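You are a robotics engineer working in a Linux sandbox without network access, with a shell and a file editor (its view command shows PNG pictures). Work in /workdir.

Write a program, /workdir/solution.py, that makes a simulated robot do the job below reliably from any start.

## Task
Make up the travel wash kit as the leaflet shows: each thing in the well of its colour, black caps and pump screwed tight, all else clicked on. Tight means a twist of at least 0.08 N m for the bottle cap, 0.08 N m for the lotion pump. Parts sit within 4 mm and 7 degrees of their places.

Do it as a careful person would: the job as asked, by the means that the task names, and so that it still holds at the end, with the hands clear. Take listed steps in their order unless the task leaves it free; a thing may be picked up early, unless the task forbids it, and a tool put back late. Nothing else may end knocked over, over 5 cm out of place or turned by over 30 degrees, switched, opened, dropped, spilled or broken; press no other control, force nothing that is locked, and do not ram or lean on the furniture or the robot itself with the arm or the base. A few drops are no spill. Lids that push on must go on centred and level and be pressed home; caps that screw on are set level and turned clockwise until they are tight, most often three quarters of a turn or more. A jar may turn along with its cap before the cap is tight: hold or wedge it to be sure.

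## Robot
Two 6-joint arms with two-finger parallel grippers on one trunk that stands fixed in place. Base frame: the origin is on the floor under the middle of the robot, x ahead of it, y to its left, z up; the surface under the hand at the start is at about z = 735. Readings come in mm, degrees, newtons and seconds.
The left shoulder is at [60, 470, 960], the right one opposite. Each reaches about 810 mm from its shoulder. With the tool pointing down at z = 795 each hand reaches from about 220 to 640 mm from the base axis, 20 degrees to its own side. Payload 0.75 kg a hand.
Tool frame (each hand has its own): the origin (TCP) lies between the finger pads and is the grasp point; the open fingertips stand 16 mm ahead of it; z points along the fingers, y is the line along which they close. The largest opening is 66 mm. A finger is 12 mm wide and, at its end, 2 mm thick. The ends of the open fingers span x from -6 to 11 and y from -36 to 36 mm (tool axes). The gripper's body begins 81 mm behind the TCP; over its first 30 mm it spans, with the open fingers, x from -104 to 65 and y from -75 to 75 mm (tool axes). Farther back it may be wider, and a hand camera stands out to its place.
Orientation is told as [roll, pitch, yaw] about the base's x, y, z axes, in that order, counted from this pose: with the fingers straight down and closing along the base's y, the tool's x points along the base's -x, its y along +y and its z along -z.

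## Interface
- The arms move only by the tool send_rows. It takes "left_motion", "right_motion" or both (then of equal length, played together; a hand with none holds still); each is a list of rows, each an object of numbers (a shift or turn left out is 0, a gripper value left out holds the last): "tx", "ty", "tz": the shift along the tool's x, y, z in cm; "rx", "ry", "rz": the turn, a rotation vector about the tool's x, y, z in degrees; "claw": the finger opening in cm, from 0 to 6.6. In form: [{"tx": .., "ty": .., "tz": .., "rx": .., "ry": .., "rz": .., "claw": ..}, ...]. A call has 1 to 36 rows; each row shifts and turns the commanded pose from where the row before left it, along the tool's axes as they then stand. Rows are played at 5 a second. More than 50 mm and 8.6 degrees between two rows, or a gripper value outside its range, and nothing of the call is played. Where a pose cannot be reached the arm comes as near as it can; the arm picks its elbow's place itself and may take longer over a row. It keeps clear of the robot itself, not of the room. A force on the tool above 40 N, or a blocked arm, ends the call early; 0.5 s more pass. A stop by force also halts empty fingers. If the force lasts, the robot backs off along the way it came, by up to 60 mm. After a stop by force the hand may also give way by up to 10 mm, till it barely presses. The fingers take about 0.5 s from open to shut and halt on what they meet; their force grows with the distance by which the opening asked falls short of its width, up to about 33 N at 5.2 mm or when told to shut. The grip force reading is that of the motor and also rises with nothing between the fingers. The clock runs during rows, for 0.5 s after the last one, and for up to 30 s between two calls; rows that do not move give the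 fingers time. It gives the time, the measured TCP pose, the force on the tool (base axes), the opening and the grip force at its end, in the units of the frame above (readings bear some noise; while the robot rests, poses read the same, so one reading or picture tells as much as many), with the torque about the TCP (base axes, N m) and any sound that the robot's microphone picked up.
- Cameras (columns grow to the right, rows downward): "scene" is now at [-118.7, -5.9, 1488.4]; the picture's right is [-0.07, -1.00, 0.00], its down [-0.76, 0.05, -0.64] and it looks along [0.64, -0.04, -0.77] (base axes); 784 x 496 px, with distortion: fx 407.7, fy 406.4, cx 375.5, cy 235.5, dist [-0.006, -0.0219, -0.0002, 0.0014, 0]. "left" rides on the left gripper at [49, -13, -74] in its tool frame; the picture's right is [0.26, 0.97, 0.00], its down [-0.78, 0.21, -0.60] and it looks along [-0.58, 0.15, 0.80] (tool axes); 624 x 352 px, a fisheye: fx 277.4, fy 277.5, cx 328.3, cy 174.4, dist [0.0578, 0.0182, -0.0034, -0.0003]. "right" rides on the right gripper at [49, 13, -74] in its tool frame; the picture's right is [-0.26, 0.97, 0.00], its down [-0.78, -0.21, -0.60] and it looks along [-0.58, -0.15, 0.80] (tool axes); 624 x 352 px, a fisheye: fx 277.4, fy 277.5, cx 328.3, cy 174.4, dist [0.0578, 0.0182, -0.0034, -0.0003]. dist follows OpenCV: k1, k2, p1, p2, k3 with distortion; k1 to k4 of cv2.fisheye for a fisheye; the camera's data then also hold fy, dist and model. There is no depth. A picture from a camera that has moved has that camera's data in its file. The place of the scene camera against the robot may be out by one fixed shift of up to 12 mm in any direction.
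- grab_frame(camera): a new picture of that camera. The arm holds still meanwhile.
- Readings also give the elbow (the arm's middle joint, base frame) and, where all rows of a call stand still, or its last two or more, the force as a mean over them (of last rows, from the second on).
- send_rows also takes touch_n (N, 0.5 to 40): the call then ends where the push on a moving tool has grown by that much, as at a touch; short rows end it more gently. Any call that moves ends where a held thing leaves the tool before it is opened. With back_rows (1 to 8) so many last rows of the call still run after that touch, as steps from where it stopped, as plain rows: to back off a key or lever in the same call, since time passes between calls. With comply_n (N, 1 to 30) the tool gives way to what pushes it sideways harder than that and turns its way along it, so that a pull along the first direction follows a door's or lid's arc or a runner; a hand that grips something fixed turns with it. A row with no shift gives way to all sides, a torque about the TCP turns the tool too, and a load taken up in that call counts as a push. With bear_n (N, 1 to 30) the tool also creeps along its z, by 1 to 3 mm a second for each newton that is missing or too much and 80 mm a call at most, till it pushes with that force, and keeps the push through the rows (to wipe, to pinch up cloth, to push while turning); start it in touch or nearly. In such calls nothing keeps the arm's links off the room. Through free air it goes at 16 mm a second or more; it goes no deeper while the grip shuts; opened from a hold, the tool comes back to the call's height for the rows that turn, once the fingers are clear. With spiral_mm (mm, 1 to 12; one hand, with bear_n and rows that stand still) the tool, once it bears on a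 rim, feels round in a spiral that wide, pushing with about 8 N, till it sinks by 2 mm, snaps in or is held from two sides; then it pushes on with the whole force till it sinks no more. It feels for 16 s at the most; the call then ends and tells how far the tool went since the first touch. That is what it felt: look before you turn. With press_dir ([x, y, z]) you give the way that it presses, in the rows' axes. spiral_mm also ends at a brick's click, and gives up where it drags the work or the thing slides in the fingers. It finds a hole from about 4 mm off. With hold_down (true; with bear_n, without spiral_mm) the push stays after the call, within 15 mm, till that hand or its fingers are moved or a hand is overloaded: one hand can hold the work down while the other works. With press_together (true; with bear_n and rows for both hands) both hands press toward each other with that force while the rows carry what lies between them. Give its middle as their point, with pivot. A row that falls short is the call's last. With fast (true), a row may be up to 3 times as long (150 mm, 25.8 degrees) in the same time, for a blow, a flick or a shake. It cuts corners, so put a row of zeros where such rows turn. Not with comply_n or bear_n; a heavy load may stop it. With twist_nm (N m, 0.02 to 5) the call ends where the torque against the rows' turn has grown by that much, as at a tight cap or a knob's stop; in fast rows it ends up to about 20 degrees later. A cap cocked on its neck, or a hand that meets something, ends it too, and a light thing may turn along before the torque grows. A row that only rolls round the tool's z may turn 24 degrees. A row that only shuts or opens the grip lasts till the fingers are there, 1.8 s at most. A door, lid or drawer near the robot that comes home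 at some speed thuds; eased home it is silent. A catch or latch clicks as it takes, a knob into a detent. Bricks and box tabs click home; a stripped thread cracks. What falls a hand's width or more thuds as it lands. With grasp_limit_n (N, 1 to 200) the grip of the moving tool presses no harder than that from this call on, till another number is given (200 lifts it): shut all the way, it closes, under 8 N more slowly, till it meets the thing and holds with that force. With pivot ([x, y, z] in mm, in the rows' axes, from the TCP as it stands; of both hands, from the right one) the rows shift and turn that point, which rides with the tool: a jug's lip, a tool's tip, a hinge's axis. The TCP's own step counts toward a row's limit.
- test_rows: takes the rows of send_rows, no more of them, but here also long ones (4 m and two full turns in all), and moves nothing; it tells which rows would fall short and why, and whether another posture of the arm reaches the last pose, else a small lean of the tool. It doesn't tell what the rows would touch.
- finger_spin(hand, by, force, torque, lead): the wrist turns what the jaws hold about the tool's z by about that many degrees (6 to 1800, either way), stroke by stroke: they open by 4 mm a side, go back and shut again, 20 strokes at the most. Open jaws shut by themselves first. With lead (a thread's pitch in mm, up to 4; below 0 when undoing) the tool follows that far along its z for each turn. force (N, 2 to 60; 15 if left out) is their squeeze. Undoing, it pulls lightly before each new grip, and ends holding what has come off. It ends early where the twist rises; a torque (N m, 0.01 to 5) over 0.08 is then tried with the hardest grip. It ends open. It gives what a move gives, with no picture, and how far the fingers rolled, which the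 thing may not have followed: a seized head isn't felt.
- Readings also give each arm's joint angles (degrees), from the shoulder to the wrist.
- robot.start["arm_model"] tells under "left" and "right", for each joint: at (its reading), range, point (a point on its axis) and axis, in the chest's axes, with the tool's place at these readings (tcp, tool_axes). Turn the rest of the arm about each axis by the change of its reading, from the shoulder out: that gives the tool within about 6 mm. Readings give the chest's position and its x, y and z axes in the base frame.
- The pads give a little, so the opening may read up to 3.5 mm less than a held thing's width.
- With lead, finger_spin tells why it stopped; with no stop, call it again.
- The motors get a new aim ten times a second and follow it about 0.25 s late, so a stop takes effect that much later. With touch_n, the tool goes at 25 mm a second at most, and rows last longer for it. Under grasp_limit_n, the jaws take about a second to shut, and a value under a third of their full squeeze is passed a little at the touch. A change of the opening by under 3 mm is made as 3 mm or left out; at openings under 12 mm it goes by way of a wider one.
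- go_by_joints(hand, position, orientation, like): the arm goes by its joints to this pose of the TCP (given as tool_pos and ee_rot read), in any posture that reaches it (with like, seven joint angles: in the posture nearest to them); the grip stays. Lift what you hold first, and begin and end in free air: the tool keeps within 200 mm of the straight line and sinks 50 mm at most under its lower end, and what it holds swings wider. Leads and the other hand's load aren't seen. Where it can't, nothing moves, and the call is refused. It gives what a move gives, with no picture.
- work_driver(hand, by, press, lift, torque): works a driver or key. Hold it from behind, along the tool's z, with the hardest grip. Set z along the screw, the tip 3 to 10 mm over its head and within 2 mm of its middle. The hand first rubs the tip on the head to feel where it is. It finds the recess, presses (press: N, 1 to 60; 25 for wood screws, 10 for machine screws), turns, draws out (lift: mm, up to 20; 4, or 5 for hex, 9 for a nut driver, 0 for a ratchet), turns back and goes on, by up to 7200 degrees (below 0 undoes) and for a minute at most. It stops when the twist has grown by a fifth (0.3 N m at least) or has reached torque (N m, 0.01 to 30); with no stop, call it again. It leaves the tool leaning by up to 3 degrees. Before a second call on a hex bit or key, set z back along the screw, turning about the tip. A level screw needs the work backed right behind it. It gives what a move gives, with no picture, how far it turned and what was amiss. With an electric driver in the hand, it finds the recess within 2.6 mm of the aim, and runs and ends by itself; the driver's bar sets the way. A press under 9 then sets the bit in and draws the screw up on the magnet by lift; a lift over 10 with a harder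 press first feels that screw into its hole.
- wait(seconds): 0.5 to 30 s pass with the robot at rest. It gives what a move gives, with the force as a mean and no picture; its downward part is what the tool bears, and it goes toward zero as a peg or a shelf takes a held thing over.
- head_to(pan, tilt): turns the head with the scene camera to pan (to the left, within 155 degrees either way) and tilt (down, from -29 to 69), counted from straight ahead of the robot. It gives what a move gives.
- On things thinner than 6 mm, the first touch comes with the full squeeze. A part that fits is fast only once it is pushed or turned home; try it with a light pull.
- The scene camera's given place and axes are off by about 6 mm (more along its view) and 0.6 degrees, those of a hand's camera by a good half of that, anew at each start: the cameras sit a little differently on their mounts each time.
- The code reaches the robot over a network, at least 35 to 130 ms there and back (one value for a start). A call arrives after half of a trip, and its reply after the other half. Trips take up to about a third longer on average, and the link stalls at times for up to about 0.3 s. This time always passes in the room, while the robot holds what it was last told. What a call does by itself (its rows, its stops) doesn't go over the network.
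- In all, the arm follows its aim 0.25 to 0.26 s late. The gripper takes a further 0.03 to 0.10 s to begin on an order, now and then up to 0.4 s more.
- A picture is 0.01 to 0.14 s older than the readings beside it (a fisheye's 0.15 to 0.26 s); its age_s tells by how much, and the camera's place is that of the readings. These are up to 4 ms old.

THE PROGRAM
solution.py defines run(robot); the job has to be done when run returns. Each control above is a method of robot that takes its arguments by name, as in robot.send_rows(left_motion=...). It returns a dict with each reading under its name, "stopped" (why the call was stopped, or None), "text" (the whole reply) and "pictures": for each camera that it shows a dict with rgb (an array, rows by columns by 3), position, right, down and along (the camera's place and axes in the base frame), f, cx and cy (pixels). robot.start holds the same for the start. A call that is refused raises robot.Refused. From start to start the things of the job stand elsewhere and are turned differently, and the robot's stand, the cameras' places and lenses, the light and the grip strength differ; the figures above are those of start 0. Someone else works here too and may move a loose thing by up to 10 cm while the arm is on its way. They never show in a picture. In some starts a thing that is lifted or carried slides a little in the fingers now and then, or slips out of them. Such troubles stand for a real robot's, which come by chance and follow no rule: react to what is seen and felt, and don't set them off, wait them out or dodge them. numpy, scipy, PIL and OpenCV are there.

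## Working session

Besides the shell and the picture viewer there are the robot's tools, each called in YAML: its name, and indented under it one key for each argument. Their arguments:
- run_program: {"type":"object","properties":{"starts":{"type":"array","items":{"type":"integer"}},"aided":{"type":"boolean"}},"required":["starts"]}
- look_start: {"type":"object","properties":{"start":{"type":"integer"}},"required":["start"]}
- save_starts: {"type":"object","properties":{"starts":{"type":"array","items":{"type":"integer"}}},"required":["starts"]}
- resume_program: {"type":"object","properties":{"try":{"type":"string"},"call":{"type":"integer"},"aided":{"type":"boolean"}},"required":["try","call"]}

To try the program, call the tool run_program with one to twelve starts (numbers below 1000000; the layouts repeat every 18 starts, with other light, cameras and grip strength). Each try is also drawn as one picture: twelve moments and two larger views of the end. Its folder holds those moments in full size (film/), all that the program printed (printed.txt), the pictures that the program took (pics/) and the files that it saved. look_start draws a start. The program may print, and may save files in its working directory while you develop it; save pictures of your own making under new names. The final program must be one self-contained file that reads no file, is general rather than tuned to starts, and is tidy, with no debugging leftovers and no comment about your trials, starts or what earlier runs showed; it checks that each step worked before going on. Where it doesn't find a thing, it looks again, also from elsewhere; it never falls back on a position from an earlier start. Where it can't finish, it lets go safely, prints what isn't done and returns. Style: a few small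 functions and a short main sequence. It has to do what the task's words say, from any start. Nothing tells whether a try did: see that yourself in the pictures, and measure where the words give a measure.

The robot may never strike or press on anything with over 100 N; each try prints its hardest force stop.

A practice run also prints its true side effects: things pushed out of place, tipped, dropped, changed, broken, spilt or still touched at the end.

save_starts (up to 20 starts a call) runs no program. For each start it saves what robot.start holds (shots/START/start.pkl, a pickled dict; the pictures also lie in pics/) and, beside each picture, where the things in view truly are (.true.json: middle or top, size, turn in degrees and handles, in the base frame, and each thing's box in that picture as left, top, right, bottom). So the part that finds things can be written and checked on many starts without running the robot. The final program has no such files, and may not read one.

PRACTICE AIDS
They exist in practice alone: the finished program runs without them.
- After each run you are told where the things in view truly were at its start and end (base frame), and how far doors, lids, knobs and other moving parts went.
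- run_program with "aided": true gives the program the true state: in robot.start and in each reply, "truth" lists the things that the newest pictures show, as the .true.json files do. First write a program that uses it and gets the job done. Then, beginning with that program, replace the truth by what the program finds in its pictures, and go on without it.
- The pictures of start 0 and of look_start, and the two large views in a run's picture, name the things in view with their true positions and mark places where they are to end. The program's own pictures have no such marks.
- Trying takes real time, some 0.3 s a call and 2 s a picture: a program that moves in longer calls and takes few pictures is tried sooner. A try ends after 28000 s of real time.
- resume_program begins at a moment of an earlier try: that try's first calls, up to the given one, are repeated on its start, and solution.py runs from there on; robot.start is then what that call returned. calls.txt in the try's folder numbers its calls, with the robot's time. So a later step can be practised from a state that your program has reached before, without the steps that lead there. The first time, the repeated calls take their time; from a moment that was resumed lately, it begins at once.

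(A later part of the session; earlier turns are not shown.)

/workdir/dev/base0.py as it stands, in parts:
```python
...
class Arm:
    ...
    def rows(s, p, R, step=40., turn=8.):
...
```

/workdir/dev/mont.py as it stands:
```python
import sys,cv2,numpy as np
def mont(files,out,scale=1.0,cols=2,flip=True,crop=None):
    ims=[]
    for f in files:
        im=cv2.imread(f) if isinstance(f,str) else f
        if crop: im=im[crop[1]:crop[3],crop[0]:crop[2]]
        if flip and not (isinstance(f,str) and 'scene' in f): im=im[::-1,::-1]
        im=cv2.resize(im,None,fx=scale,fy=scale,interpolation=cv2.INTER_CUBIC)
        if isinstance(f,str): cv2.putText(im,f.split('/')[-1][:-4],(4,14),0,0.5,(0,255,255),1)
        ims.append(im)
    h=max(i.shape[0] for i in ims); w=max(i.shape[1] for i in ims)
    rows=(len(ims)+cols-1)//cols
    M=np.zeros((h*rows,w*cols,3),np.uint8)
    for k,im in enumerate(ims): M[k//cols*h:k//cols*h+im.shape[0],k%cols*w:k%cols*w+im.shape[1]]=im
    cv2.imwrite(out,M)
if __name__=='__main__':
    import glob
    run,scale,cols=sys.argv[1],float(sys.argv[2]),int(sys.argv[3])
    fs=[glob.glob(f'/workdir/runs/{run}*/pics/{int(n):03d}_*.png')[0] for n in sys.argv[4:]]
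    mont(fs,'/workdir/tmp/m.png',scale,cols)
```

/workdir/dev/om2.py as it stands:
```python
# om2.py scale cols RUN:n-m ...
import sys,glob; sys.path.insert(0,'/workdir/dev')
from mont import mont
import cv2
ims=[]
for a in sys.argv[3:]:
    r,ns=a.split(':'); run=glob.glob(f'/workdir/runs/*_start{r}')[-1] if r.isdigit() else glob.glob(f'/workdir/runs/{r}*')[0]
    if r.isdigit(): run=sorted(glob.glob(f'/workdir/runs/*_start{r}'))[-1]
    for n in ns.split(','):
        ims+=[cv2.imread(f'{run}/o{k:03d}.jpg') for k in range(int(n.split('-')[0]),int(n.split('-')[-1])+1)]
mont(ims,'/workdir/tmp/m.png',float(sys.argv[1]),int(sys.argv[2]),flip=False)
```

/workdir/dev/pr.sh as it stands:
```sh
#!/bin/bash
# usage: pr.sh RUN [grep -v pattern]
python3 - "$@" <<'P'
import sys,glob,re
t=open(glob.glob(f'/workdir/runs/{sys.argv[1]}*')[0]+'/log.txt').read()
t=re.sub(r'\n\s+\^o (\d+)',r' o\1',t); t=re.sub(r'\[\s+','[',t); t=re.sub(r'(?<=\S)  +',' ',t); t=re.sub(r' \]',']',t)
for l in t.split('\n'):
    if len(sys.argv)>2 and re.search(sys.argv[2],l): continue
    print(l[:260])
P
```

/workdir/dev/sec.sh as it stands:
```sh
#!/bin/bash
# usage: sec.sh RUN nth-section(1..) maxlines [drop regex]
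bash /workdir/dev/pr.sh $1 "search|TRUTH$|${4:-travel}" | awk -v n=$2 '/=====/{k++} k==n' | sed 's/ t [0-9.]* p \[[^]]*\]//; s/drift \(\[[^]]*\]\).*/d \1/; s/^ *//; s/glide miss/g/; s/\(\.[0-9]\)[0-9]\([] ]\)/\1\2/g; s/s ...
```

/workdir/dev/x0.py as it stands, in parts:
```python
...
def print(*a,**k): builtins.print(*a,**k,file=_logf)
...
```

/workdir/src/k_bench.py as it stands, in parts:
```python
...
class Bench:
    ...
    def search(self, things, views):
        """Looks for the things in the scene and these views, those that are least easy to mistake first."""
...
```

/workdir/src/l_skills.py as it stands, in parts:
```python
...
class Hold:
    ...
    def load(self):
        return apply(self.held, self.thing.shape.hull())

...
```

```bash
cd /workdir && sed -n 1585,1668p runs/029_start73/log.txt | cut -c1-190 | grep -v '\^o'; python3 - <<'E'
import pickle,numpy as np
np.set_printoptions(precision=1,suppress=True,linewidth=200)
for s in range(68,74):
    S=pickle.load(open(f'runs/029_start{s}/sent.pkl','rb'))
    n=0
    for i,x in enumerate(S):
        if x[1]=='anchor' and (abs(x[2]-x[3]).max()>4 or abs(S[i-1][2]-S[i-1][3]).max()>12) and n<5:
            n+=1
            print(s,i); 
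            for y in S[i-2:i+1]: print('   ',y[0],y[1],y[2],y[3],y[7])
E
```

```text
      glide miss [-0.11 -0.22 -0.52] drift [-0.07 -0.15 -0.37] [ 1.  1. -1.  1. -1. -1.]
      see toothbrush head [-6.99 -0.06  1.45] [-0.27  1.25 -0.39] 0.79 167
      glide miss [ 2.04 -0.28  0.42] drift [ 1.35 -0.35 -0.07] [ 1.  1. -1.  1. -1.  1.]
      glide miss [2.37 0.71 1.74] drift [3.01 0.15 1.14] [ 1.  1. -1.  1. -1. -1.]
      see toothbrush head [-7.41 -0.26  0.64] [ 0.32  0.04 -0.01] 0.82 55
      glide miss [0.95 0.34 1.05] drift [3.67 0.39 1.88] [ 1.  1. -1.  1. -1. -1.]
      glide miss [-0.65  0.03 -1.1 ] drift [3.22 0.41 1.11] [ 1.  1. -1.  1. -1. -1.]
   gripped t 2706.8 p [ 558.63 -347.97  805.03] err [-0.56  1.   -1.05] [-0.11  0.98 -0.72] F [-1.23 -0.75  2.79] M [-0.1   0.06  0.01] w 11.5 28.2 
      see toothbrush head [-0.58 -0.28  0.37] [-0.46  0.84 -0.  ] 0.88 56
   travel right share 0/0 spare 1.0 needed 25.0 rows 11
   DROPPED
toothbrush head: no free way for the hand
      TEXT 1606 right hand out of reach, approached as far as the arm can: row 2 (row 2: the arm is stretched; short by 21.0 mm and 0.0 degrees)
   travel right share 0/0 spare 1.0 needed 25.0 rows 21
      TEXT 1607 right hand out of reach, approached as far as the arm can: row 1 (row 1: the arm is stretched; short by 20.0 mm and 0.0 degrees)
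      caddy [0.02 0.02 0.01] [-0.   -0.    0.02] 0.89 268
   search toothbrush head 1.32@535,-239t91 1.15@535,-251t90 
   travel right share 0/0 spare 1.0 needed 25.0 rows 17
   travel right share 0/0 spare 0.8 needed 25.0 rows 35
      see toothbrush head [-4.55 -0.34  0.4 ] [ -6.47 -90.17  -0.69] 0.71 415
   ATTITUDE 89 0.7
  plan toothbrush head 30.3 right 84 w 13 21 -4 91 [489.25 -67.01 810.58] True
   travel right share 0/0 spare 1.0 needed 25.0 rows 43
      see toothbrush head [-0.1  -0.06  1.32] [ 0.79 -0.14 -0.49] 0.92 111
      glide miss [-0.17  0.08 -1.01] drift [-0.12  0.06 -0.71] [-1.  1. -1. -1. -1.  1.]
      see toothbrush head [-0.24  0.95  2.41] [ 0.54 -0.98 -0.19] 0.76 221
      glide miss [-0.73 -0.65 -0.52] drift [-0.63 -0.4  -1.07] [-1.  1. -1. -1. -1.  1.]
      glide miss [-0.44  0.23  0.55] drift [-0.94 -0.24 -0.68] [-1.  1. -1. -1. -1.  1.]
      see toothbrush head [ 0.47 -0.12 -2.95] [-0.72  0.03 -0.39] 0.82 103
      glide miss [-0.01  0.36 -0.37] drift [-0.95  0.01 -0.94] [-1.  1. -1. -1. -1.  1.]
      glide miss [0.53 0.66 0.91] drift [-0.57  0.47 -0.3 ] [-1.  1. -1. -1. -1.  1.]
   gripped t 2783.3 p [ 527.45 -250.06  753.98] err [ 1.49 -0.72  0.35] [ 1.34  0.8  -0.03] F [-8.09 -3.77  4.64] M [-0.15  0.21 -0.04] w 11.5 28.2 
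      see toothbrush head [ 0.41 -0.57 -0.16] [ 0.32 -0.03  0.06] 0.64 62
      see toothbrush head [-0.03  0.06  0.69] [ 4.3  -0.36  1.29] 0.73 68
   travel right share 0/0.3 spare 1.0 needed 14.3 rows 42
      TEXT 1633 right hand out of reach, approached as far as the arm can: row 28 (row 28: the arm can't take that pose from this posture; short by 10.0 mm and 5.0 degrees)
      TEXT 1634 right hand out of reach, approached as far as the arm can: row 1 (row 1: the arm can't take that pose from this posture; short by 11.0 mm and 4.0 degrees)
it found no way there; nothing moved
      see toothbrush head [-0.26 -0.1   0.02] [-0.43  0.14  0.49] 0.81 77
      see toothbrush head [ 1.76  0.97 -1.38] [-0.78  2.4   1.27] 0.88 86
      caddy [ 2.42 -1.51  0.47] [-0.18 -0.03 -0.23] 0.94 223
      see toothbrush handle [ 0.17  0.22 -0.03] [-0.   -0.26  0.  ] 0.95 120
      #o 304 blocked
      see toothbrush head [ 0.09  0.02 -0.1 ] [-0.3   0.29  0.37] 0.76 78
      see toothbrush head [-0.08 -0.12  0.19] [-0.91  3.01  1.45] 0.84 84
      caddy [-2.08  0.43 -0.87] [0.03 0.06 0.01] 0.97 141
      see toothbrush handle [ 0.26  0.38 -0.03] [ 0.04 -0.28  0.  ] 0.96 233
it found no way there; nothing moved
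      see toothbrush head [ 0.17  0.03 -0.05] [-0.3   0.19  0.36] 0.61 66
      see toothbrush head [ -8.88   5.65 -14.79] [ 0.73 -1.88 -1.11] 0.7 91
      SLID
      caddy [-0.02  0.   -0.08] [0.02 0.   0.06] 1.0 136
      see toothbrush handle [-0.01  0.68 -0.03] [ 0.23 -0.17  0.  ] 0.96 115
      #o 311 blocked
      TEXT 1646 right hand out of reach, approached as far as the arm can: row 5 (row 5: joint 2 at its end (1 is at the shoulder); short by 2.0 mm and 6.0 degrees)
      see toothbrush head [-0.5   0.39  0.14] [-0.17 -0.22 -0.36] 0.4 54
      see toothbrush head [15.5   0.62 -8.48] [1.5  2.93 3.62] 0.87 86
      SLID
      caddy [-2.02 -3.99  0.32] [0.11 0.02 0.33] 1.0 65
      see toothbrush handle [-0.    0.62 -0.03] [ 0.25 -0.15 -0.  ] 0.96 115
toothbrush head: out of reach
      TEXT 1648 right hand out of reach, approached as far as the arm can: row 1 (row 1: joint 2 at its end (1 is at the shoulder); short by 2.0 mm and 7.0 degrees)
68 245
    left send [-48.8  28.8 135.8  37.4 -49.4 -10.5] [-48.7  26.7 135.9  37.5 -49.7 -10.2] 7
    left send [-33.6   6.3 129.2  39.3  -0.4 -25. ] [ 24.8 -30.8 125.1  -0.7  85.3   1. ] 36
    left anchor [ 24.5 -29.7 125.8  -0.4  85.    0.9] [ 24.8 -30.8 125.1  -0.7  85.3   1. ] 0
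68 341
    right send [ 44.1  27.7  31.4   1.  125.4   9.1] [ 44.3  27.2  35.8   0.3 118.4   8.8] 7
    right send [ 44.1  27.7  31.9   0.9 125.7   9.1] [-10.8 -30.6 124.7   1.2  87.4  -1.3] 19
    right anchor [-10.8 -29.5 124.6   1.1  87.7  -1.4] [-10.8 -30.6 124.7   1.2  87.4  -1.3] 0
69 347
    left send [   8.9  -21.   168.1  124.6   -6.9 -116.7] [  12.7  -40.2  166.7  158.1  -24.8 -148.5] 8
    left send [   8.7  -19.8  168.2  111.6   -5.9 -102.6] [ 25.5 -30.5 123.9   0.   87.7   0.7] 26
    left anchor [ 25.5 -29.2 124.7   0.1  88.    0.6] [ 25.5 -30.5 123.9   0.   87.7   0.7] 0
70 235
    left send [ 13.    4.8 150.7 -60.2  36.  -45.1] [ 12.9   3.3 150.  -59.7  36.3 -45.7] 13
    left send [-54.2  18.8 114.4  28.    0.6 -30.4] [-59.2  33.4 112.3  17.6 -26.4  -8.5] 49
    left anchor [-59.   33.6 113.   18.2 -25.4  -9.1] [-59.2  33.4 112.3  17.6 -26.4  -8.5] 0
70 466
    right send [  48.5    7.9  132.6 -174.6   43.9 -165.6] [  49.7    9.1  131.1 -169.2   47.3 -163.4] 2
    right send [  75.9   18.   115.  -124.9  123.6  -25.7] [  -9.9  -30.9  124.5 -179.5  -84.5 -179.1] 73
    right anchor [ -9.7 -30.  124.3   0.1  84.7   0.8] [ -9.9 -30.9 124.5   0.5  84.5   0.9] 0
70 603
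    right send [  41.5  -39.   128.1   -1.6  118.7 -133. ] [ 59.3 -28.4 127.9  14.7  97.6 -94.9] 2
    right send [  27.3  -38.2  122.3  -18.6  122.6 -151. ] [ -9.9 -29.9 124.5   0.5  84.2   0.9] 42
    right anchor [ -9.7 -30.  124.4   0.3  84.4   0.6] [ -9.9 -29.9 124.5   0.5  84.2   0.9] 0
70 790
    left send [133.1 -24.9  81.6 -10.  112.3  72.3] [108.4 -44.7 102.6  -7.5 109.6  57.3] 9
    left send [ 66.1 -32.9 118.3   1.   96.3  33.5] [ 25.9 -31.1 125.5  -0.8  85.9   1.9] 23
    left anchor [ 26.1 -31.1 125.3  -0.7  86.2   1.9] [ 25.9 -31.1 125.5  -0.8  85.9   1.9] 0
70 893
    right send [ 56.9  22.5  40.1   2.1 110.4  -7.3] [54.4 17.6 56.7  2.2 95.3 -8.2] 2
    right send [ 58.3  32.5  14.7   2.5 126.4  -6.3] [ -9.9 -30.9 125.2   0.2  84.2   0.9] 20
    right anchor [ -9.9 -30.  125.1   0.2  84.4   0.8] [ -9.9 -30.9 125.2   0.2  84.2   0.9] 0
71 507
    left send [-24.    6.5  53.3  -1.7 122.9  21.8] [-31.4   2.9  66.8  -1.6 109.2   8.9] 8
    left send [-22.8   7.7  49.9  -1.8 124.9  23.9] [ 24.2 -31.  125.4   0.9  82.1   2.8] 17
    left anchor [ 24.1 -29.8 125.3   0.9  82.3   3.2] [ 24.2 -31.  125.4   0.9  82.1   2.8] 0
72 771
    right send [ 17.8 -17.1  82.3  -2.2 122.7 -89. ] [ 29.5 -17.6  90.5   1.3 113.  -66.3] 8
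    right send [ 13.3 -15.7  77.8  -3.6 125.5 -97.9] [-10.1 -31.  125.4   0.1  86.2  -0.6] 27
    right anchor [-10.  -29.9 125.3  -0.   86.4  -1.2] [-10.1 -31.  125.4   0.1  86.2  -0.6] 0
72 992
    right send [ 69.2  12.2  45.5  -3.1 120.6   2.8] [ 64.   10.9  55.   -2.6 112.6  -2.1] 7
    right send [ 72.5  13.4  38.1  -4.2 125.6   5.2] [-10.1 -31.  125.4   0.1  86.2  -0.9] 19
    right anchor [ -9.9 -29.9 125.2   0.1  86.5  -0.8] [-10.1 -31.  125.4   0.1  86.2  -0.9] 0
72 1110
    left send [ 12.1 -29.4  87.4  16.4 125.2 -58.5] [  2.4 -18.5  80.1  14.1 118.4 -53.7] 9
    left send [ 12.4 -30.2  87.4  16.6 125.5 -58.9] [ 25.2 -30.9 125.4  -0.1  86.4  -2.8] 15
    left anchor [ 24.8 -30.1 125.1   0.3  86.9  -3.4] [ 25.2 -30.9 125.4  -0.1  86.4  -2.8] 0
73 914
    left send [-46.2  33.   23.1   2.7 120.2   1.2] [-47.4  25.5  45.7   2.5 100.2  -0.7] 2
    left send [-46.2  36.   15.1   2.8 121.5   1.5] [ 22.9 -31.1 125.1   2.8  81.2  -1.9] 22
    left anchor [ 22.6 -30.  125.    2.9  81.5  -1.9] [ 22.9 -31.1 125.1   2.8  81.2  -1.9] 0
73 1278
    right send [  2.5  62.2  12.9   0.3  92.7 -28.9] [  6.1  45.9  32.5  -0.3  87.  -25.1] 8
    right send [  1.9  62.1  14.1   0.4  91.1 -29.4] [ -8.7 -31.  125.4  -4.8  85.1  -1.8] 23
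    right anchor [ -8.9 -29.9 125.3  -4.7  85.4  -2.3] [ -8.7 -31.  125.4  -4.8  85.1  -1.8] 0
73 1296
    right send [ 28.1  34.   94.3 -14.5  34.6 125.9] [ 28.1  31.6  93.7 -14.2  34.5 125.4] 13
    right send [ 49.1  26.2 104.3   2.    0.6  29.5] [ 57.1  42.6 104.8  41.  -58.8 -25.6] 45
    right anchor [ 49.1  26.2 104.3   2.    0.6  29.5] [ 57.1  42.6 104.8  41.  -58.8 -25.6] 0
73 1300
    right send [44.5 28.3 94.9 15.3 10.2 12.9] [ 57.1  33.3 106.6  44.4 -54.1 -32.3] 36
    right send [44.8 27.3 96.6 15.4  9.8 13.4] [ 57.5  33.6 107.6  44.4 -55.2 -31.6] 21
    right anchor [44.8 27.3 96.6 15.4  9.8 13.4] [ 57.5  33.6 107.6  44.4 -55.2 -31.6] 0
73 1333
    right send [ 29.1  34.4  94.4 -17.6  33.9 128.9] [ 29.1  31.9  93.7 -17.8  34.2 128.7] 13
    right send [ 48.8  26.4 104.4  -0.4   1.   36.1] [ 57.4  43.3 105.6  39.2 -62.2 -23.7] 45
    right anchor [ 48.8  26.4 104.4  -0.4   1.   36.1] [ 57.4  43.3 105.6  39.2 -62.2 -23.7] 0
```

```bash
cd /workdir && python3 - <<'E'
import pickle,numpy as np,glob
for f in sorted(glob.glob('runs/028_*/sent.pkl')):
    S=pickle.load(open(f,'rb')); n=0; last={}
    for x in S:
        s=np.sign(x[2][4]); n+= s!=last.get(x[0],s); last[x[0]]=s
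    print(f,n)
E
bash dev/sec.sh 029_start68 17 200 'travel|\^o' | tail -110 | cut -c1-170
```

```text
runs/028_start60/sent.pkl 8
runs/028_start61/sent.pkl 10
runs/028_start62/sent.pkl 8
runs/028_start63/sent.pkl 12
runs/028_start64/sent.pkl 6
runs/028_start65/sent.pkl 8
runs/028_start66/sent.pkl 6
runs/028_start67/sent.pkl 14
```

```bash
cd /workdir && cat dev/sec.sh; grep -n "=====" runs/029_start68/log.txt | tail -3; awk '/===== brush cover/{f=1} f' runs/029_start68/log.txt | grep -v travel | sed 's/F \[.*M \[.*\] w/w/' | tr -s ' ' | paste -sd'\n' | awk '/\^o/{printf " %s",$0; next}{printf "\n%s",$0}' | cut -c1-150 | tail -n +14 | head -130
```

```text
#!/bin/bash
# usage: sec.sh RUN nth-section(1..) maxlines [drop regex]
bash /workdir/dev/pr.sh $1 "search|TRUTH$|${4:-travel}" | awk -v n=$2 '/=====/{k++} k==n' | sed 's/ t [0-9.]* p \[[^]]*\]//; s/drift \(\[[^]]*\]\).*/d \1/; s/^ *//; s/glide miss/g/; s/\(\.[0-9]\)[0-9]\([] ]\)/\1\2/g; s/stopped in row.*//' | cut -c1-150 | head -$3
1036:===== pot lid t 1989.7 call 1102 real 2970
1094:===== toothbrush head t 2066.1 call 1151 real 3138
1190:===== brush cover t 2223.1 call 1231 real 3425
 glide miss [ 0.28 -0.19 -0.03] drift [-0.06 0.04 -0.11] [-1. 1. 1. -1. -1. 1.]
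 gripped t 2254.8 p [ 387.52 -323.25 755.79] err [ 0.31 -0.47 -0.38] [-0.31 0.01 -0.35] w 21.3 33.4 
 see brush cover [-0.01 -0.3 -0.55] [ 0.08 -0.05 0.23] 0.95 71  ^o 186
 caddy [-0.1 -0.38 0.1 ] [-0.01 0.03 0.01] 0.98 233
 caddy [-0. 0.49 -0.02] [-0.02 -0.03 -0.17] 1.0 128
 see brush cover [-0.64 0.96 0.7 ] [ 0.93 1.15 -0.02] 0.9 179  ^o 187
 see toothbrush handle [ 0.58 0.18 -0.03] [-0.01 0.08 -0. ] 0.92 90  ^o 188
 see toothbrush head [ 0.18 -0.07 0.25] [-0.59 1.14 -0.24] 0.78 371  ^o 189
 glide miss [1.45 1.74 3.09] drift [1.02 1.22 2.17] [-1. 1. -1. -1. -1. 1.]
 glide miss [0.31 1. 0.45] drift [1.23 1.92 2.48] [-1. 1. -1. -1. -1. 1.]
 caddy [-0.05 -0.32 -0.03] [-0.02 0.04 0.23] 0.96 237
 caddy [-0.01 0.29 -0.08] [ 0.05 -0.05 -0.14] 1.0 126
 see brush cover [-0.56 1.05 0.94] [ 0.97 1.06 -0.01] 0.76 144  ^o 190
 see brush cover [ 0.01 0.22 -0.01] [ 0.3 -0. -0.02] 0.79 149  ^o 191
 see toothbrush handle [ 0.51 0.08 -0.01] [-0.07 0.25 -0. ] 0.9 85  ^o 192
 see toothbrush head [ 0.37 -0.08 -0.03] [ 0.1 0.95 -0.3 ] 0.52 245  ^o 193
 glide miss [ 0.28 -0.04 0.45] drift [1.43 1.89 2.8 ] [-1. 1. -1. -1. -1. 1.]
 glide miss [ 0.13 -0.16 0.09] drift [1.53 1.78 2.86] [-1. 1. -1. -1. -1. 1.]
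 glide miss [-0.22 -0.28 -0.38] drift [1.37 1.58 2.59] [-1. 1. -1. -1. -1. 1.]
 down 0.0 t 2328.6 p [414.52 -86.94 907.56] err [ 1.05 -0.01 60.74] [ 0.58 -0.02 0.24] w 21.3 32.6 
 down 0.3 t 2329.6 p [414.95 -88.19 907.22] err [ 1.48 -1.26 60.4 ] [ 0.53 -0.44 -0.12] w 21.3 33.3 
 down 0.9 t 2330.7 p [415.31 -87.55 907.04] err [ 1.84 -0.61 60.22] [ 0.49 -0.65 -0.01] w 21.3 32.9 
 down 1.7 t 2332.0 p [414.91 -87.47 906.94] err [ 1.44 -0.53 60.12] [ 0.46 -0.65 -0.11] w 21.3 32.9 
 #o 194 blocked
 caddy [ 0.04 -0.28 0.18] [-0.03 0.04 0.15] 0.96 235
 caddy [-0.26 0.43 -0.17] [ 0.03 -0.04 -0.12] 1.0 136
 see brush cover [-1.15 -0.26 1.43] [-0.46 1.12 -0.01] 0.61 120  ^o 195
 see brush cover [-0.1 -2.31 -2.18] [-1.55 0.04 0.01] 0.81 123  ^o 196
 SLID
 see toothbrush handle [ 0.49 -0.01 -0. ] [ 0.14 0.39 -0. ] 0.87 84  ^o 197
 see toothbrush head [ 0.22 0.07 -0.06] [-1.88 1.68 0.74] 0.61 299  ^o 198
 caddy [ 0.33 -0.82 0.31] [-0.06 0.06 0.1 ] 0.98 226
 caddy [-0.07 0.81 -0.27] [ 0.05 -0.06 -0.09] 1.0 132
 see brush cover [0.76 3.53 1.59] [ 3.37 -0.02 0.04] 0.82 148  ^o 199
 see toothbrush handle [ 0.46 -0. -0.02] [ 0.14 0.47 -0. ] 0.9 84  ^o 200
 see toothbrush head [ 0.22 0.05 -0.12] [-2.01 1.2 3.74] 0.6 271  ^o 201
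 #o 202 blocked
 caddy [ 0.01 -0.24 0.12] [ 0.01 -0.02 -0.03] 0.9 155
 caddy [-0.05 0.04 -0.17] [0.01 0.02 0.04] 1.0 123
 see brush cover [0.65 2.62 1.35] [2.95 0.32 0.04] 0.9 166  ^o 203
 see toothbrush handle [ 0.45 -0.1 -0.01] [ 0.18 0.46 -0. ] 0.77 70  ^o 204
 see toothbrush head [ 0.05 0.07 -0.05] [-1.1 2.06 -3.19] 0.71 338  ^o 205
 caddy [ 0.24 -0.03 0.17] [ 0. -0.03 -0.04] 0.9 152
 caddy [-0.15 0.02 -0.15] [-0. 0.02 0.07] 1.0 125
 see brush cover [0.35 2.94 1.58] [2.74 0.13 0.06] 0.8 154  ^o 206
 see toothbrush handle [ 0.3 -0.12 -0.01] [ 0.16 0.64 -0. ] 0.79 71  ^o 207
 see toothbrush head [-0.21 0.11 0.03] [-0.18 2.12 -3.26] 0.69 312  ^o 208
 glide miss [-0.35 0.32 -0.47] drift [-0.25 0.22 -0.33] [-1. 1. -1. -1. -1. 1.]
 glide miss [-0.65 -0.63 0.31] drift [-0.7 -0.22 -0.11] [-1. 1. -1. -1. -1. 1.]
 caddy [ 0.21 -0.43 0.17] [-0.05 0.05 0.02] 0.96 225
 caddy [-0.27 0.33 -0.19] [ 0.05 -0.06 -0.07] 1.0 136
 see brush cover [0.84 2.36 1.88] [1.93 0.01 0.03] 0.85 161  ^o 209
 see toothbrush handle [ 0.39 0.04 -0.02] [ 0.04 0.48 -0. ] 0.89 82  ^o 210
 see toothbrush head [ 0.09 -0.18 0.1 ] [0.31 0.32 5.84] 0.38 178  ^o 211
 glide miss [ 0.57 -1.13 -0.65] drift [-0.3 -1.01 -0.57] [-1. 1. -1. -1. -1. 1.]
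 glide miss [ 0.96 -0.19 -0.24] drift [ 0.37 -1.15 -0.74] [-1. 1. -1. -1. -1. 1.]
 glide miss [ 0.55 -0.55 -0.21] drift [ 0.75 -1.53 -0.89] [-1. 1. -1. -1. -1. 1.]
 down 0.0 t 2484.3 p [412.62 -85.94 906.48] err [ 3.26 -0.4 60.05] [ 0.15 0.21 -0.48] w 21.3 32.7 
 down 0.1 t 2485.4 p [412.53 -86.58 903.73] err [ 3.16 -1.04 57.3 ] [ 0.21 0.21 -0.56] w 21.3 32.9 
 down 0.0 t 2486.4 p [412.62 -85.82 900.56] err [ 3.26 -0.28 54.13] [ 0.17 0.19 -0.54] w 21.3 33.1 
 down 0.0 t 2487.7 p [412.52 -85.95 897.9 ] err [ 3.16 -0.42 51.47] [ 0.15 0.18 -0.51] w 21.3 32.7 
 down 0.0 t 2488.8 p [411.71 -85.7 895.74] err [ 2.35 -0.16 49.31] [ 0.23 0.09 -0.49] w 21.3 32.5 
 down 0.1 t 2489.8 p [411.11 -85.36 893.37] err [ 1.75 0.18 46.94] [ 0.24 0.08 -0.48] w 21.3 32.9 
 down 0.1 t 2490.9 p [410.93 -85.12 890.59] err [ 1.57 0.42 44.16] [ 0.18 0.16 -0.46] w 21.3 33.2 
 down 0.1 t 2492.0 p [410.63 -85.63 887.33] err [ 1.27 -0.09 40.9 ] [ 0.16 0.15 -0.43] w 21.3 33.1 
 down 0.0 t 2493.2 p [410.73 -84.79 885.15] err [ 1.37 0.75 38.72] [ 0.14 0.15 -0.31] w 21.3 32.7 
 down 0.1 t 2494.3 p [410.92 -85.22 883.09] err [ 1.55 0.32 36.66] [ 0.32 0.07 -0.4 ] w 21.3 33.1 
 down 0.2 t 2495.3 p [410.64 -85.38 880.21] err [ 1.27 0.16 33.78] [ 0.21 0.15 -0.38] w 21.3 33.1 
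 down 0.1 t 2496.4 p [410.44 -85.61 877.35] err [ 1.08 -0.07 30.92] [ 0.24 0.15 -0.35] w 21.3 33.2 
 down 0.0 t 2497.4 p [411.02 -84.93 874.88] err [ 1.65 0.61 28.45] [ 0.17 0.03 -0.23] w 21.3 33.4 
 down 0.0 t 2498.5 p [410.82 -85.6 872.61] err [ 1.46 -0.06 26.18] [ 0.01 -0.02 -0.4 ] w 21.3 33.1 
 down 0.1 t 2499.5 p [410.84 -85.95 869.83] err [ 1.48 -0.41 23.4 ] [-0.08 0.06 -0.38] w 21.3 33.2 
 down 0.0 t 2500.6 p [410.44 -86.29 867.46] err [ 1.08 -0.75 21.03] [-0.09 0.05 -0.35] w 21.3 33.1 
 down 0.1 t 2501.7 p [410.34 -85.94 864.49] err [ 0.98 -0.4 18.06] [-0.09 0.05 -0.34] w 21.3 32.3 
 down 0.0 t 2502.7 p [410.32 -85.29 862.21] err [ 0.96 0.25 15.78] [-0.03 -0.05 -0.32] w 21.3 32.8 
 down 0.1 t 2503.8 p [410.32 -85.16 859.83] err [ 0.96 0.38 13.4 ] [-0.03 -0.05 -0.41] w 21.3 33.4 
 down 0.1 t 2504.8 p [409.95 -85.69 857.25] err [ 0.58 -0.15 10.82] [-0.09 0.03 -0.28] w 21.3 32.7 
 down 0.1 t 2505.9 p [410.05 -85.35 854.57] err [0.68 0.19 8.14] [-0.09 0.03 -0.27] w 21.3 33.2 
 down 0.0 t 2506.9 p [410.23 -85.58 852.3 ] err [ 0.87 -0.04 5.87] [ 0.02 -0.05 -0.25] w 21.3 33.3 
 down 0.1 t 2508.0 p [409.69 -84.67 852.02] err [0.33 0.87 5.58] [ 0.26 -0.21 -0.26] w 21.3 33.1 
 down 0.7 t 2509.1 p [409.78 -84.76 851.83] err [0.42 0.78 5.39] [ 0.38 -0.29 -0.36] w 21.3 33.2 
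 down 1.4 t 2510.1 p [409.9 -85.16 851.33] err [0.53 0.38 4.89] [ 0.21 -0.22 -0.35] w 21.3 33.1 
 down 0.0 t 2511.4 p [409.54 -85.52 848.24] err [0.17 0.02 1.81] [-0.02 -0.07 -0.32] w 21.3 32.8 
 down 0.0 t 2512.7 p [409.54 -85.23 847.64] err [0.17 0.31 1.21] [ 0.15 -0.03 -0.44] w 21.3 33.0 
 down 0.5 t 2513.7 p [409.52 -85. 847.45] err [0.16 0.54 1.02] [ 0.39 -0.08 -0.34] w 21.3 33.2 
 down 1.2 t 2514.8 p [409.48 -85.39 847.27] err [0.12 0.15 0.84] [ 0.29 -0.31 -0.53] w 21.3 32.7 
 down 2.0 t 2515.8 p [409.56 -84.75 846.88] err [0.2 0.79 0.44] [ 0.29 -0.41 -0.31] w 21.3 32.8 
 down 3.0 t 2517.1 p [409.54 -84.85 846.79] err [0.18 0.69 0.36] [ 0.18 -0.54 -0.4 ] w 21.3 33.0 
 down 4.3 t 2518.4 p [409.54 -84.65 846.69] err [0.18 0.89 0.25] [ 0.18 -0.54 -0.4 ] w 21.3 33.1 
 TEXT 1383 heard: snap
 down 5.9 t 2519.6 p [409.32 -84.28 845.7 ] err [-0.04 1.26 -0.73] [ 0.12 -0.66 -0.08] w 21.3 33.3 
 caddy [0.47 0.17 0.01] [-0.01 -0.02 -0. ] 0.97 185
 see toothbrush handle [ 0.21 -0. -0. ] [ 0.08 0.64 -0. ] 0.83 20  ^o 212
 see toothbrush head [0. 0. 0.] [ 0. -0. 0.] 0.0 0  ^o 213
 see brush cover [-0.29 -0.27 -1.69] [-0.8 -1.05 0.04] 0.89 111  ^o 214
 INSPECT brush cover True [-0.29 -0.27 -1.69] 1.9
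 TRUTH
END t 2536.6 real 4032
```

```bash
cd /workdir && python3 dev/om2.py 1 3 68:189-189,68:191-191,68:193-194,68:196-196,68:198-198
```

```text
Traceback (most recent call last):
  File "/workdir/dev/om2.py", line 7, in <module>
    r,ns=a.split(':'); run=glob.glob(f'/workdir/runs/*_start{r}')[-1] if r.isdigit() else glob.glob(f'/workdir/runs/{r}*')[0]
    ^^^^
ValueError: too many values to unpack (expected 2)
```

View /workdir/tmp/m.png

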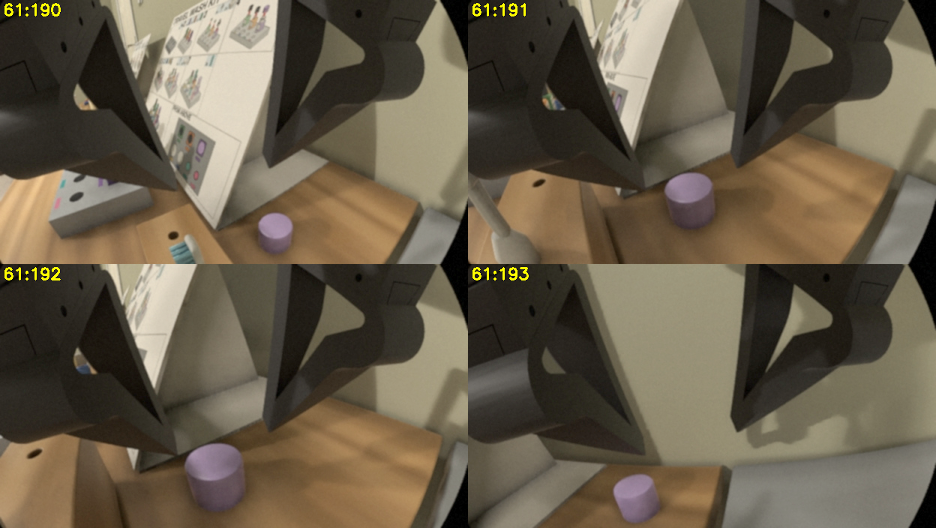

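```bash
cd /workdir && cat dev/om2.py; python3 dev/om2.py 1 3 68:189,191,193,194,196,198
```

```text
# om2.py scale cols RUN:n-m ...
import sys,glob; sys.path.insert(0,'/workdir/dev')
from mont import mont
import cv2
ims=[]
for a in sys.argv[3:]:
    r,ns=a.split(':'); run=glob.glob(f'/workdir/runs/*_start{r}')[-1] if r.isdigit() else glob.glob(f'/workdir/runs/{r}*')[0]
    if r.isdigit(): run=sorted(glob.glob(f'/workdir/runs/*_start{r}'))[-1]
    for n in ns.split(','):
        ims+=[cv2.imread(f'{run}/o{k:03d}.jpg') for k in range(int(n.split('-')[0]),int(n.split('-')[-1])+1)]
mont(ims,'/workdir/tmp/m.png',float(sys.argv[1]),int(sys.argv[2]),flip=False)
```

View /workdir/tmp/m.png

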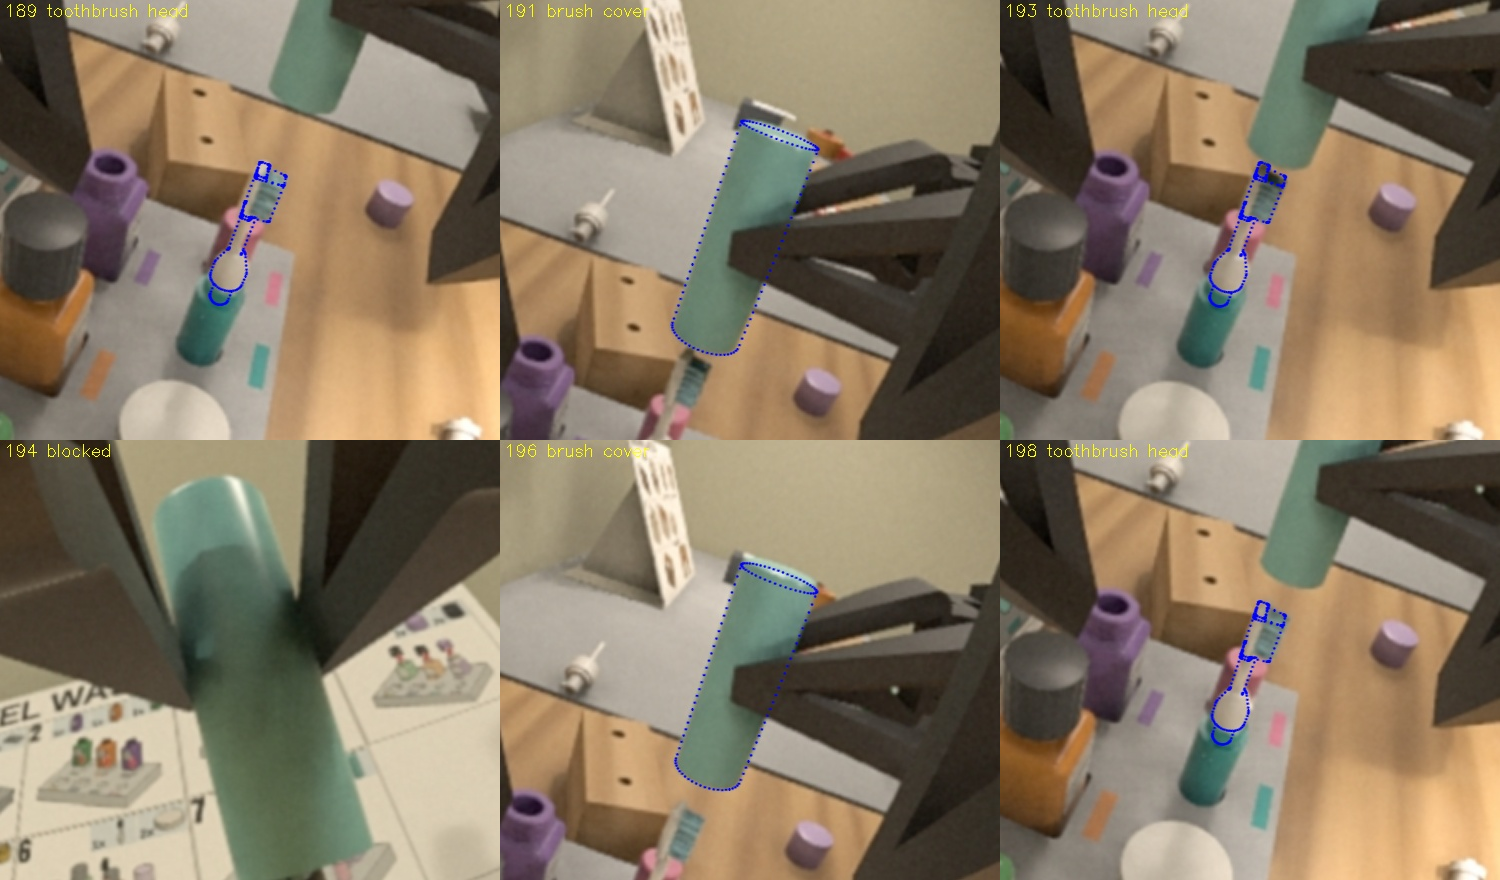

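```bash
cd /workdir && python3 - <<'E'
import re,glob,numpy as np
np.set_printoptions(precision=2,suppress=True,linewidth=200)
for f in sorted(glob.glob('runs/02[89]_*/log.txt')):
    sec='';rows={}
    for l in open(f):
        if l.startswith('====='): sec=l[6:18]
        m=re.search(r'see toothbrush head \[(.*?)\] \[(.*?)\] ([\d.]+) (\d+)',l)
        if m and int(m[4])>160 and float(m[3])>.6: rows.setdefault(sec,[]).append(np.r_[np.array(m[1].split(),float),np.array(m[2].split(),float)])
    for k,v in rows.items():
        v=np.array(v); print(f[5:16],k,len(v),'first',v[0,3:],'median',np.median(v,0)[3:])
E
cat src/e_solid.py | sed -n 1,60p; cat dev/k3.py
```

```text
028_start60 toothbrush h 2 first [-0.23  1.26 -5.6 ] median [ 0.74  0.97 -2.77]
028_start60 brush cover  8 first [ 1.46 -0.01  0.47] median [ 1.52 -0.08  0.32]
028_start61 toothbrush h 1 first [0.06 0.46 3.16] median [0.06 0.46 3.16]
028_start62 toothbrush h 1 first [-0.15  0.56 -2.17] median [-0.15  0.56 -2.17]
028_start63 toothbrush h 3 first [ 0.5   0.13 -4.71] median [-3.38  0.42 -5.64]
028_start63 brush cover  54 first [1.48 1.43 1.1 ] median [1.08 1.54 0.09]
028_start64 toothbrush h 1 first [-0.01 -0.02 -0.66] median [-0.01 -0.02 -0.66]
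028_start64 brush cover  2 first [ 0.16  2.04 11.43] median [-0.26  1.64 -2.67]
028_start65 toothbrush h 3 first [1.43 2.23 2.22] median [0.03 1.72 0.  ]
028_start66 toothbrush h 2 first [ 0.04 -0.57 -0.62] median [-0.58  1.27 -1.84]
028_start67 toothbrush h 2 first [0.25 0.32 1.08] median [-2.23  0.6  -0.27]
028_start67 brush cover  27 first [-1.2  -1.8   2.43] median [ 0.07 -1.25  0.04]
029_start68 toothbrush h 4 first [-0.42  0.41 -4.04] median [-0.76  0.39 -2.64]
029_start68 brush cover  4 first [-0.59  1.14 -0.24] median [-0.84  1.87 -1.71]
029_start69 toothbrush h 2 first [-0.36 -0.49  2.3 ] median [-0.09 -0.01 -0.7 ]
029_start69 brush cover  5 first [-0.21  0.22  0.56] median [ 0.52 -0.06  0.56]
029_start70 toothbrush h 1 first [0.15 0.05 0.52] median [0.15 0.05 0.52]
029_start71 toothbrush h 2 first [0.28 0.1  0.14] median [ 0.35  0.3  -1.6 ]
029_start72 toothbrush h 2 first [-0.24 -0.04 -2.04] median [0.17 0.29 0.93]
029_start73 toothbrush h 10 first [-0.38  1.26 -2.24] median [-0.33 -0.54 -0.1 ]
# ---------------------------------------------------------------- shapes

class Solid:
    """A stack of rings (z, half width[, corner radius[, half depth, shift along y]]) with a bore (radius, floor z)."""

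    def __init__(self, *rings, bore=None):
        self.rings = np.array([(*r, *(r[1], r[1], 0)[len(r) - 2:]) for r in rings], float)
        self.bore = bore
        self.low, self.high = self.rings[[0, -1], 0]
        self.middle, self.radius = Z * (self.low + self.high) / 2, self.rings[:, 1].max()
        inner = [(self.high, *[bore[0]] * 3, 0), (bore[1], *[bore[0]] * 3, 0)] if bore else []
        rings = np.array([(self.low, 0, 0, 0, 0), *self.rings, *inner, (bore[1] if bore else self.high, 0, 0, 0, 0)])
        z, half, corner, depth, shift = rings.T[..., None]
        a = np.radians(np.arange(3.75, 360, 7.5))
        x = (half - corner) * np.sign(np.cos(a)) + corner * np.cos(a)
        y = (depth - corner) * np.sign(np.sin(a)) + corner * np.sin(a) + shift
        self.corners = V = np.stack([x, y, z + 0 * x], -1)
        W = np.roll(V, -1, 1)
        N = unit(np.cross(W[1:] - V[:-1], V[1:] - W[:-1]))
        around = np.stack([V[1:-1], W[1:-1], N[:-1], N[1:]], 2)
        upward = np.stack([V[1:], V[:-1], np.roll(N, 1, 1), N], 2)
        self.edges = np.vstack([around.reshape(-1, 4, 3), upward.reshape(-1, 4, 3)])

    def distance(self, points):
        """Roughly how far points lie outside; below 0 inside."""
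        z = points[..., 2]
        levels = self.rings[:, 0] + 1e-4 * np.arange(len(self.rings))
        half, corner, depth, shift = (np.interp(z, levels, column) for column in self.rings.T[1:])
        dx, dy = abs(points[..., 0]) - half + corner, abs(points[..., 1] - shift) - depth + corner
        side = np.hypot(np.maximum(dx, 0), np.maximum(dy, 0)) + np.minimum(np.maximum(dx, dy), 0) - corner
        end = np.maximum(self.low - z, z - self.high)
        return np.where((side > 0) & (end > 0), np.hypot(side, end), np.maximum(side, end))

    def outline(self, eye):
        """The contours and sharp rims in sight from eye, as points, directions and outward normals.

        The normals are short where an edge lies in front of the solid itself, and so may not show.
        """
        a, b, n, m = self.edges.swapaxes(0, 1)
        facing = np.sum(n * (eye - a), 1) > 0, np.sum(m * (eye - a), 1) > 0
        convex = np.sum(np.cross(m, n) * (b - a), 1) > 0
        rim = facing[0] & facing[1] & (np.sum(n * m, 1) < 0.2) & convex
        a, b, n, m = self.edges[(facing[0] != facing[1]) | rim].swapaxes(0, 1)
        counts = np.ceil(np.linalg.norm(b - a, axis=1) / 2.5).astype(int)
        index = np.repeat(np.arange(len(a)), counts)
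        share = (np.arange(len(index)) - (np.cumsum(counts) - counts)[index] + 0.5) / counts[index]
        edges = np.stack([a[index] + share[:, None] * (b - a)[index], unit(b - a)[index], unit(n + m)[index]], 1)
        rays = unit(eye - edges[:, :1]) * np.r_[np.geomspace(0.8, 12, 12), 16:72:4][:, None]
        edges[(self.distance(edges[:, :1] - rays) < -0.25).any(1), 2] *= 0.25
        return edges[(self.distance(edges[:, :1] + rays) > -0.25).all(1)]

    def hull(self):
        return self.corners[1:len(self.rings) + 1, ::4].reshape(-1, 3)


def cylinder(radius, height):
    return Solid((0, radius), (height, radius))


def box(half_x, half_y, low, high):
import sys; sys.path.insert(0,'/workdir/dev')
from k0 import *
pics=[]
for a in sys.argv[3:]:
    r,ns=a.split(':'); V,D=pickle.load(open(glob.glob(f'/workdir/runs/{r}')[0]+'/views.pkl','rb'))
    for n in map(int,ns.split(',')):
        i=max(k for k,v in enumerate(V) if v['n']<=n); d=[x for x in D if x[0]==i][n-V[i]['n']]
        th=[t for t in kit() if t.name==d[1]][0]; h=float(sys.argv[1])
        pics.append(crop(mkview(V[i]),d[2],th.shape,int(270/h),(h,h)))
mont(pics,'/workdir/tmp/m.png',1,int(sys.argv[2]),flip=False)
```

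```bash
cd /workdir && cat dev/k0.py | head -30; awk '/===== brush cover/{f=1} f' runs/029_start69/log.txt | grep -A1 "see toothbrush head\|blocked\|down 0.9\|down 1" | grep -v "^--" | tr -s ' ' | cut -c1-110 | head -40; python3 dev/k3.py 45 3 029_start68:189,193,205
```

```text
# collect groups of views per thing -> tmp/groups.pkl
import sys,pickle; sys.path.insert(0,'/workdir/dev')
from lib import *
def groups(pattern='02[56]_start*'):
    G=[]
    for run in sorted(glob.glob('/workdir/runs/'+pattern)):
        try: V,D=pickle.load(open(run+'/views.pkl','rb'))
        except Exception: continue
        cur={}
        for o,(i,name,T) in enumerate(D):
            g=cur.get(name)
            if g and 0<i-g['idx'][-1]<=1 and gap(T,g['T'])<4 and gap(V[i]['T'],V[g['idx'][-1]]['T'])>10: g['idx'].append(i); g['T']=T; g['views'].append(V[i])
            else: cur[name]=g=dict(run=run[-2:],name=name,idx=[i],T=T,views=[V[i]],o=V[i]['n']); G.append(g)
    return G
def crop(v,T,sh,scale=4,half=(45,45),edges=True,outline=None):
    im=overlay(v,placed(T,(outline or sh.outline)(apply(inverse(T),v.eye)))[:10000*edges],scale=scale); c=(v.pixels(apply(T,sh.middle))*scale).astype(int)
    hx,hy=int(half[0]*scale),int(half[1]*scale); c=np.clip(c,0,[im.shape[1]-1,im.shape[0]-1])
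    return cv2.copyMakeBorder(im,hy,hy,hx,hx,0)[c[1]:c[1]+2*hy,c[0]:c[0]+2*hx][::-1,::-1].copy()
if __name__=='__main__':
    G=groups(); print(collections.Counter((g['name'],len(g['idx'])) for g in G if len(g['idx'])>1))
    pics=[]
    for name in sys.argv[1].split(','):
        for g in [g for g in G if name in g['name'] and len(g['idx'])==3][::int(sys.argv[2])][:6]:
            th=[t for t in kit() if t.name==g['name']][0]; h=float(sys.argv[3])
            pics.append(crop(mkview(g['views'][-1]),g['T'],th.shape,int(140/h),(h,h),edges=len(pics)%2))
    mont(pics,'/workdir/tmp/m.png',1,6,flip=False)
 see toothbrush head [-0.29 -0.27 0.33] [-0.21 0.22 0.56] 0.73 367
 ^o 405
 see toothbrush head [-0.31 -0.15 0.1 ] [ 0.52 -0.06 -1.27] 0.61 233
 ^o 408
 down 1.2 t 3821.9 p [ 527.85 -125.05 908.92] err [ 1.3 -0.22 59.39] [ 0.54 -0.87 -0.06] F [-2.1 -1.8 8.5] M [
 down 2.0 t 3823.1 p [ 527.85 -124.95 908.92] err [ 1.3 -0.12 59.39] [ 0.48 -0.87 0.05] F [-1. 1.4 10.3] M [ 0
 #o 409 blocked
 travel left share 0/0 spare 1.0 needed 25.0 rows 25
 see toothbrush head [-0.3 -0.1 0.18] [ 0.97 -0.67 3.26] 0.7 346
 ^o 412
 see toothbrush head [-0.46 -0.12 0.18] [ 0.54 -0.56 -2.8 ] 0.74 354
 ^o 415
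 see toothbrush head [-0.42 -0.13 0.22] [ 1.85 -0.73 0.02] 0.59 229
 ^o 419
 down 1.3 t 3929.0 p [ 526.77 -124.37 911.12] err [ 0.82 -0.82 61.95] [ 0.33 -0.55 -0.47] F [-3.2 -3.6 5.7] M 
 #o 420 blocked
 travel left share 0/0 spare 1.0 needed 24.9 rows 25
 see toothbrush head [-0.36 -0.07 0.12] [-0.44 -0.04 0.81] 0.69 319
 ^o 423
 see toothbrush head [-0.18 -0.2 0.13] [ 0.14 -0.09 -2.29] 0.6 267
 ^o 426
 see toothbrush head [-0.14 -0.1 0.15] [ 0.6 -0.31 1.1 ] 0.58 230
 ^o 429
 down 1.2 t 4046.0 p [ 525.19 -123.46 849.39] err [1.36 0.58 0.06] [ 0.55 -0.79 -0.41] F [-3.9 -4.8 9.4] M [-0
 down 2.1 t 4047.2 p [ 524.9 -123.28 849.29] err [ 1.07 0.76 -0.04] [ 0.44 -0.7 -0.4 ] F [-2.9 -4.1 12.5] M [ 
 see toothbrush head [0. 0. 0.] [ 0. -0. 0.] 0.0 0
 ^o 431
```

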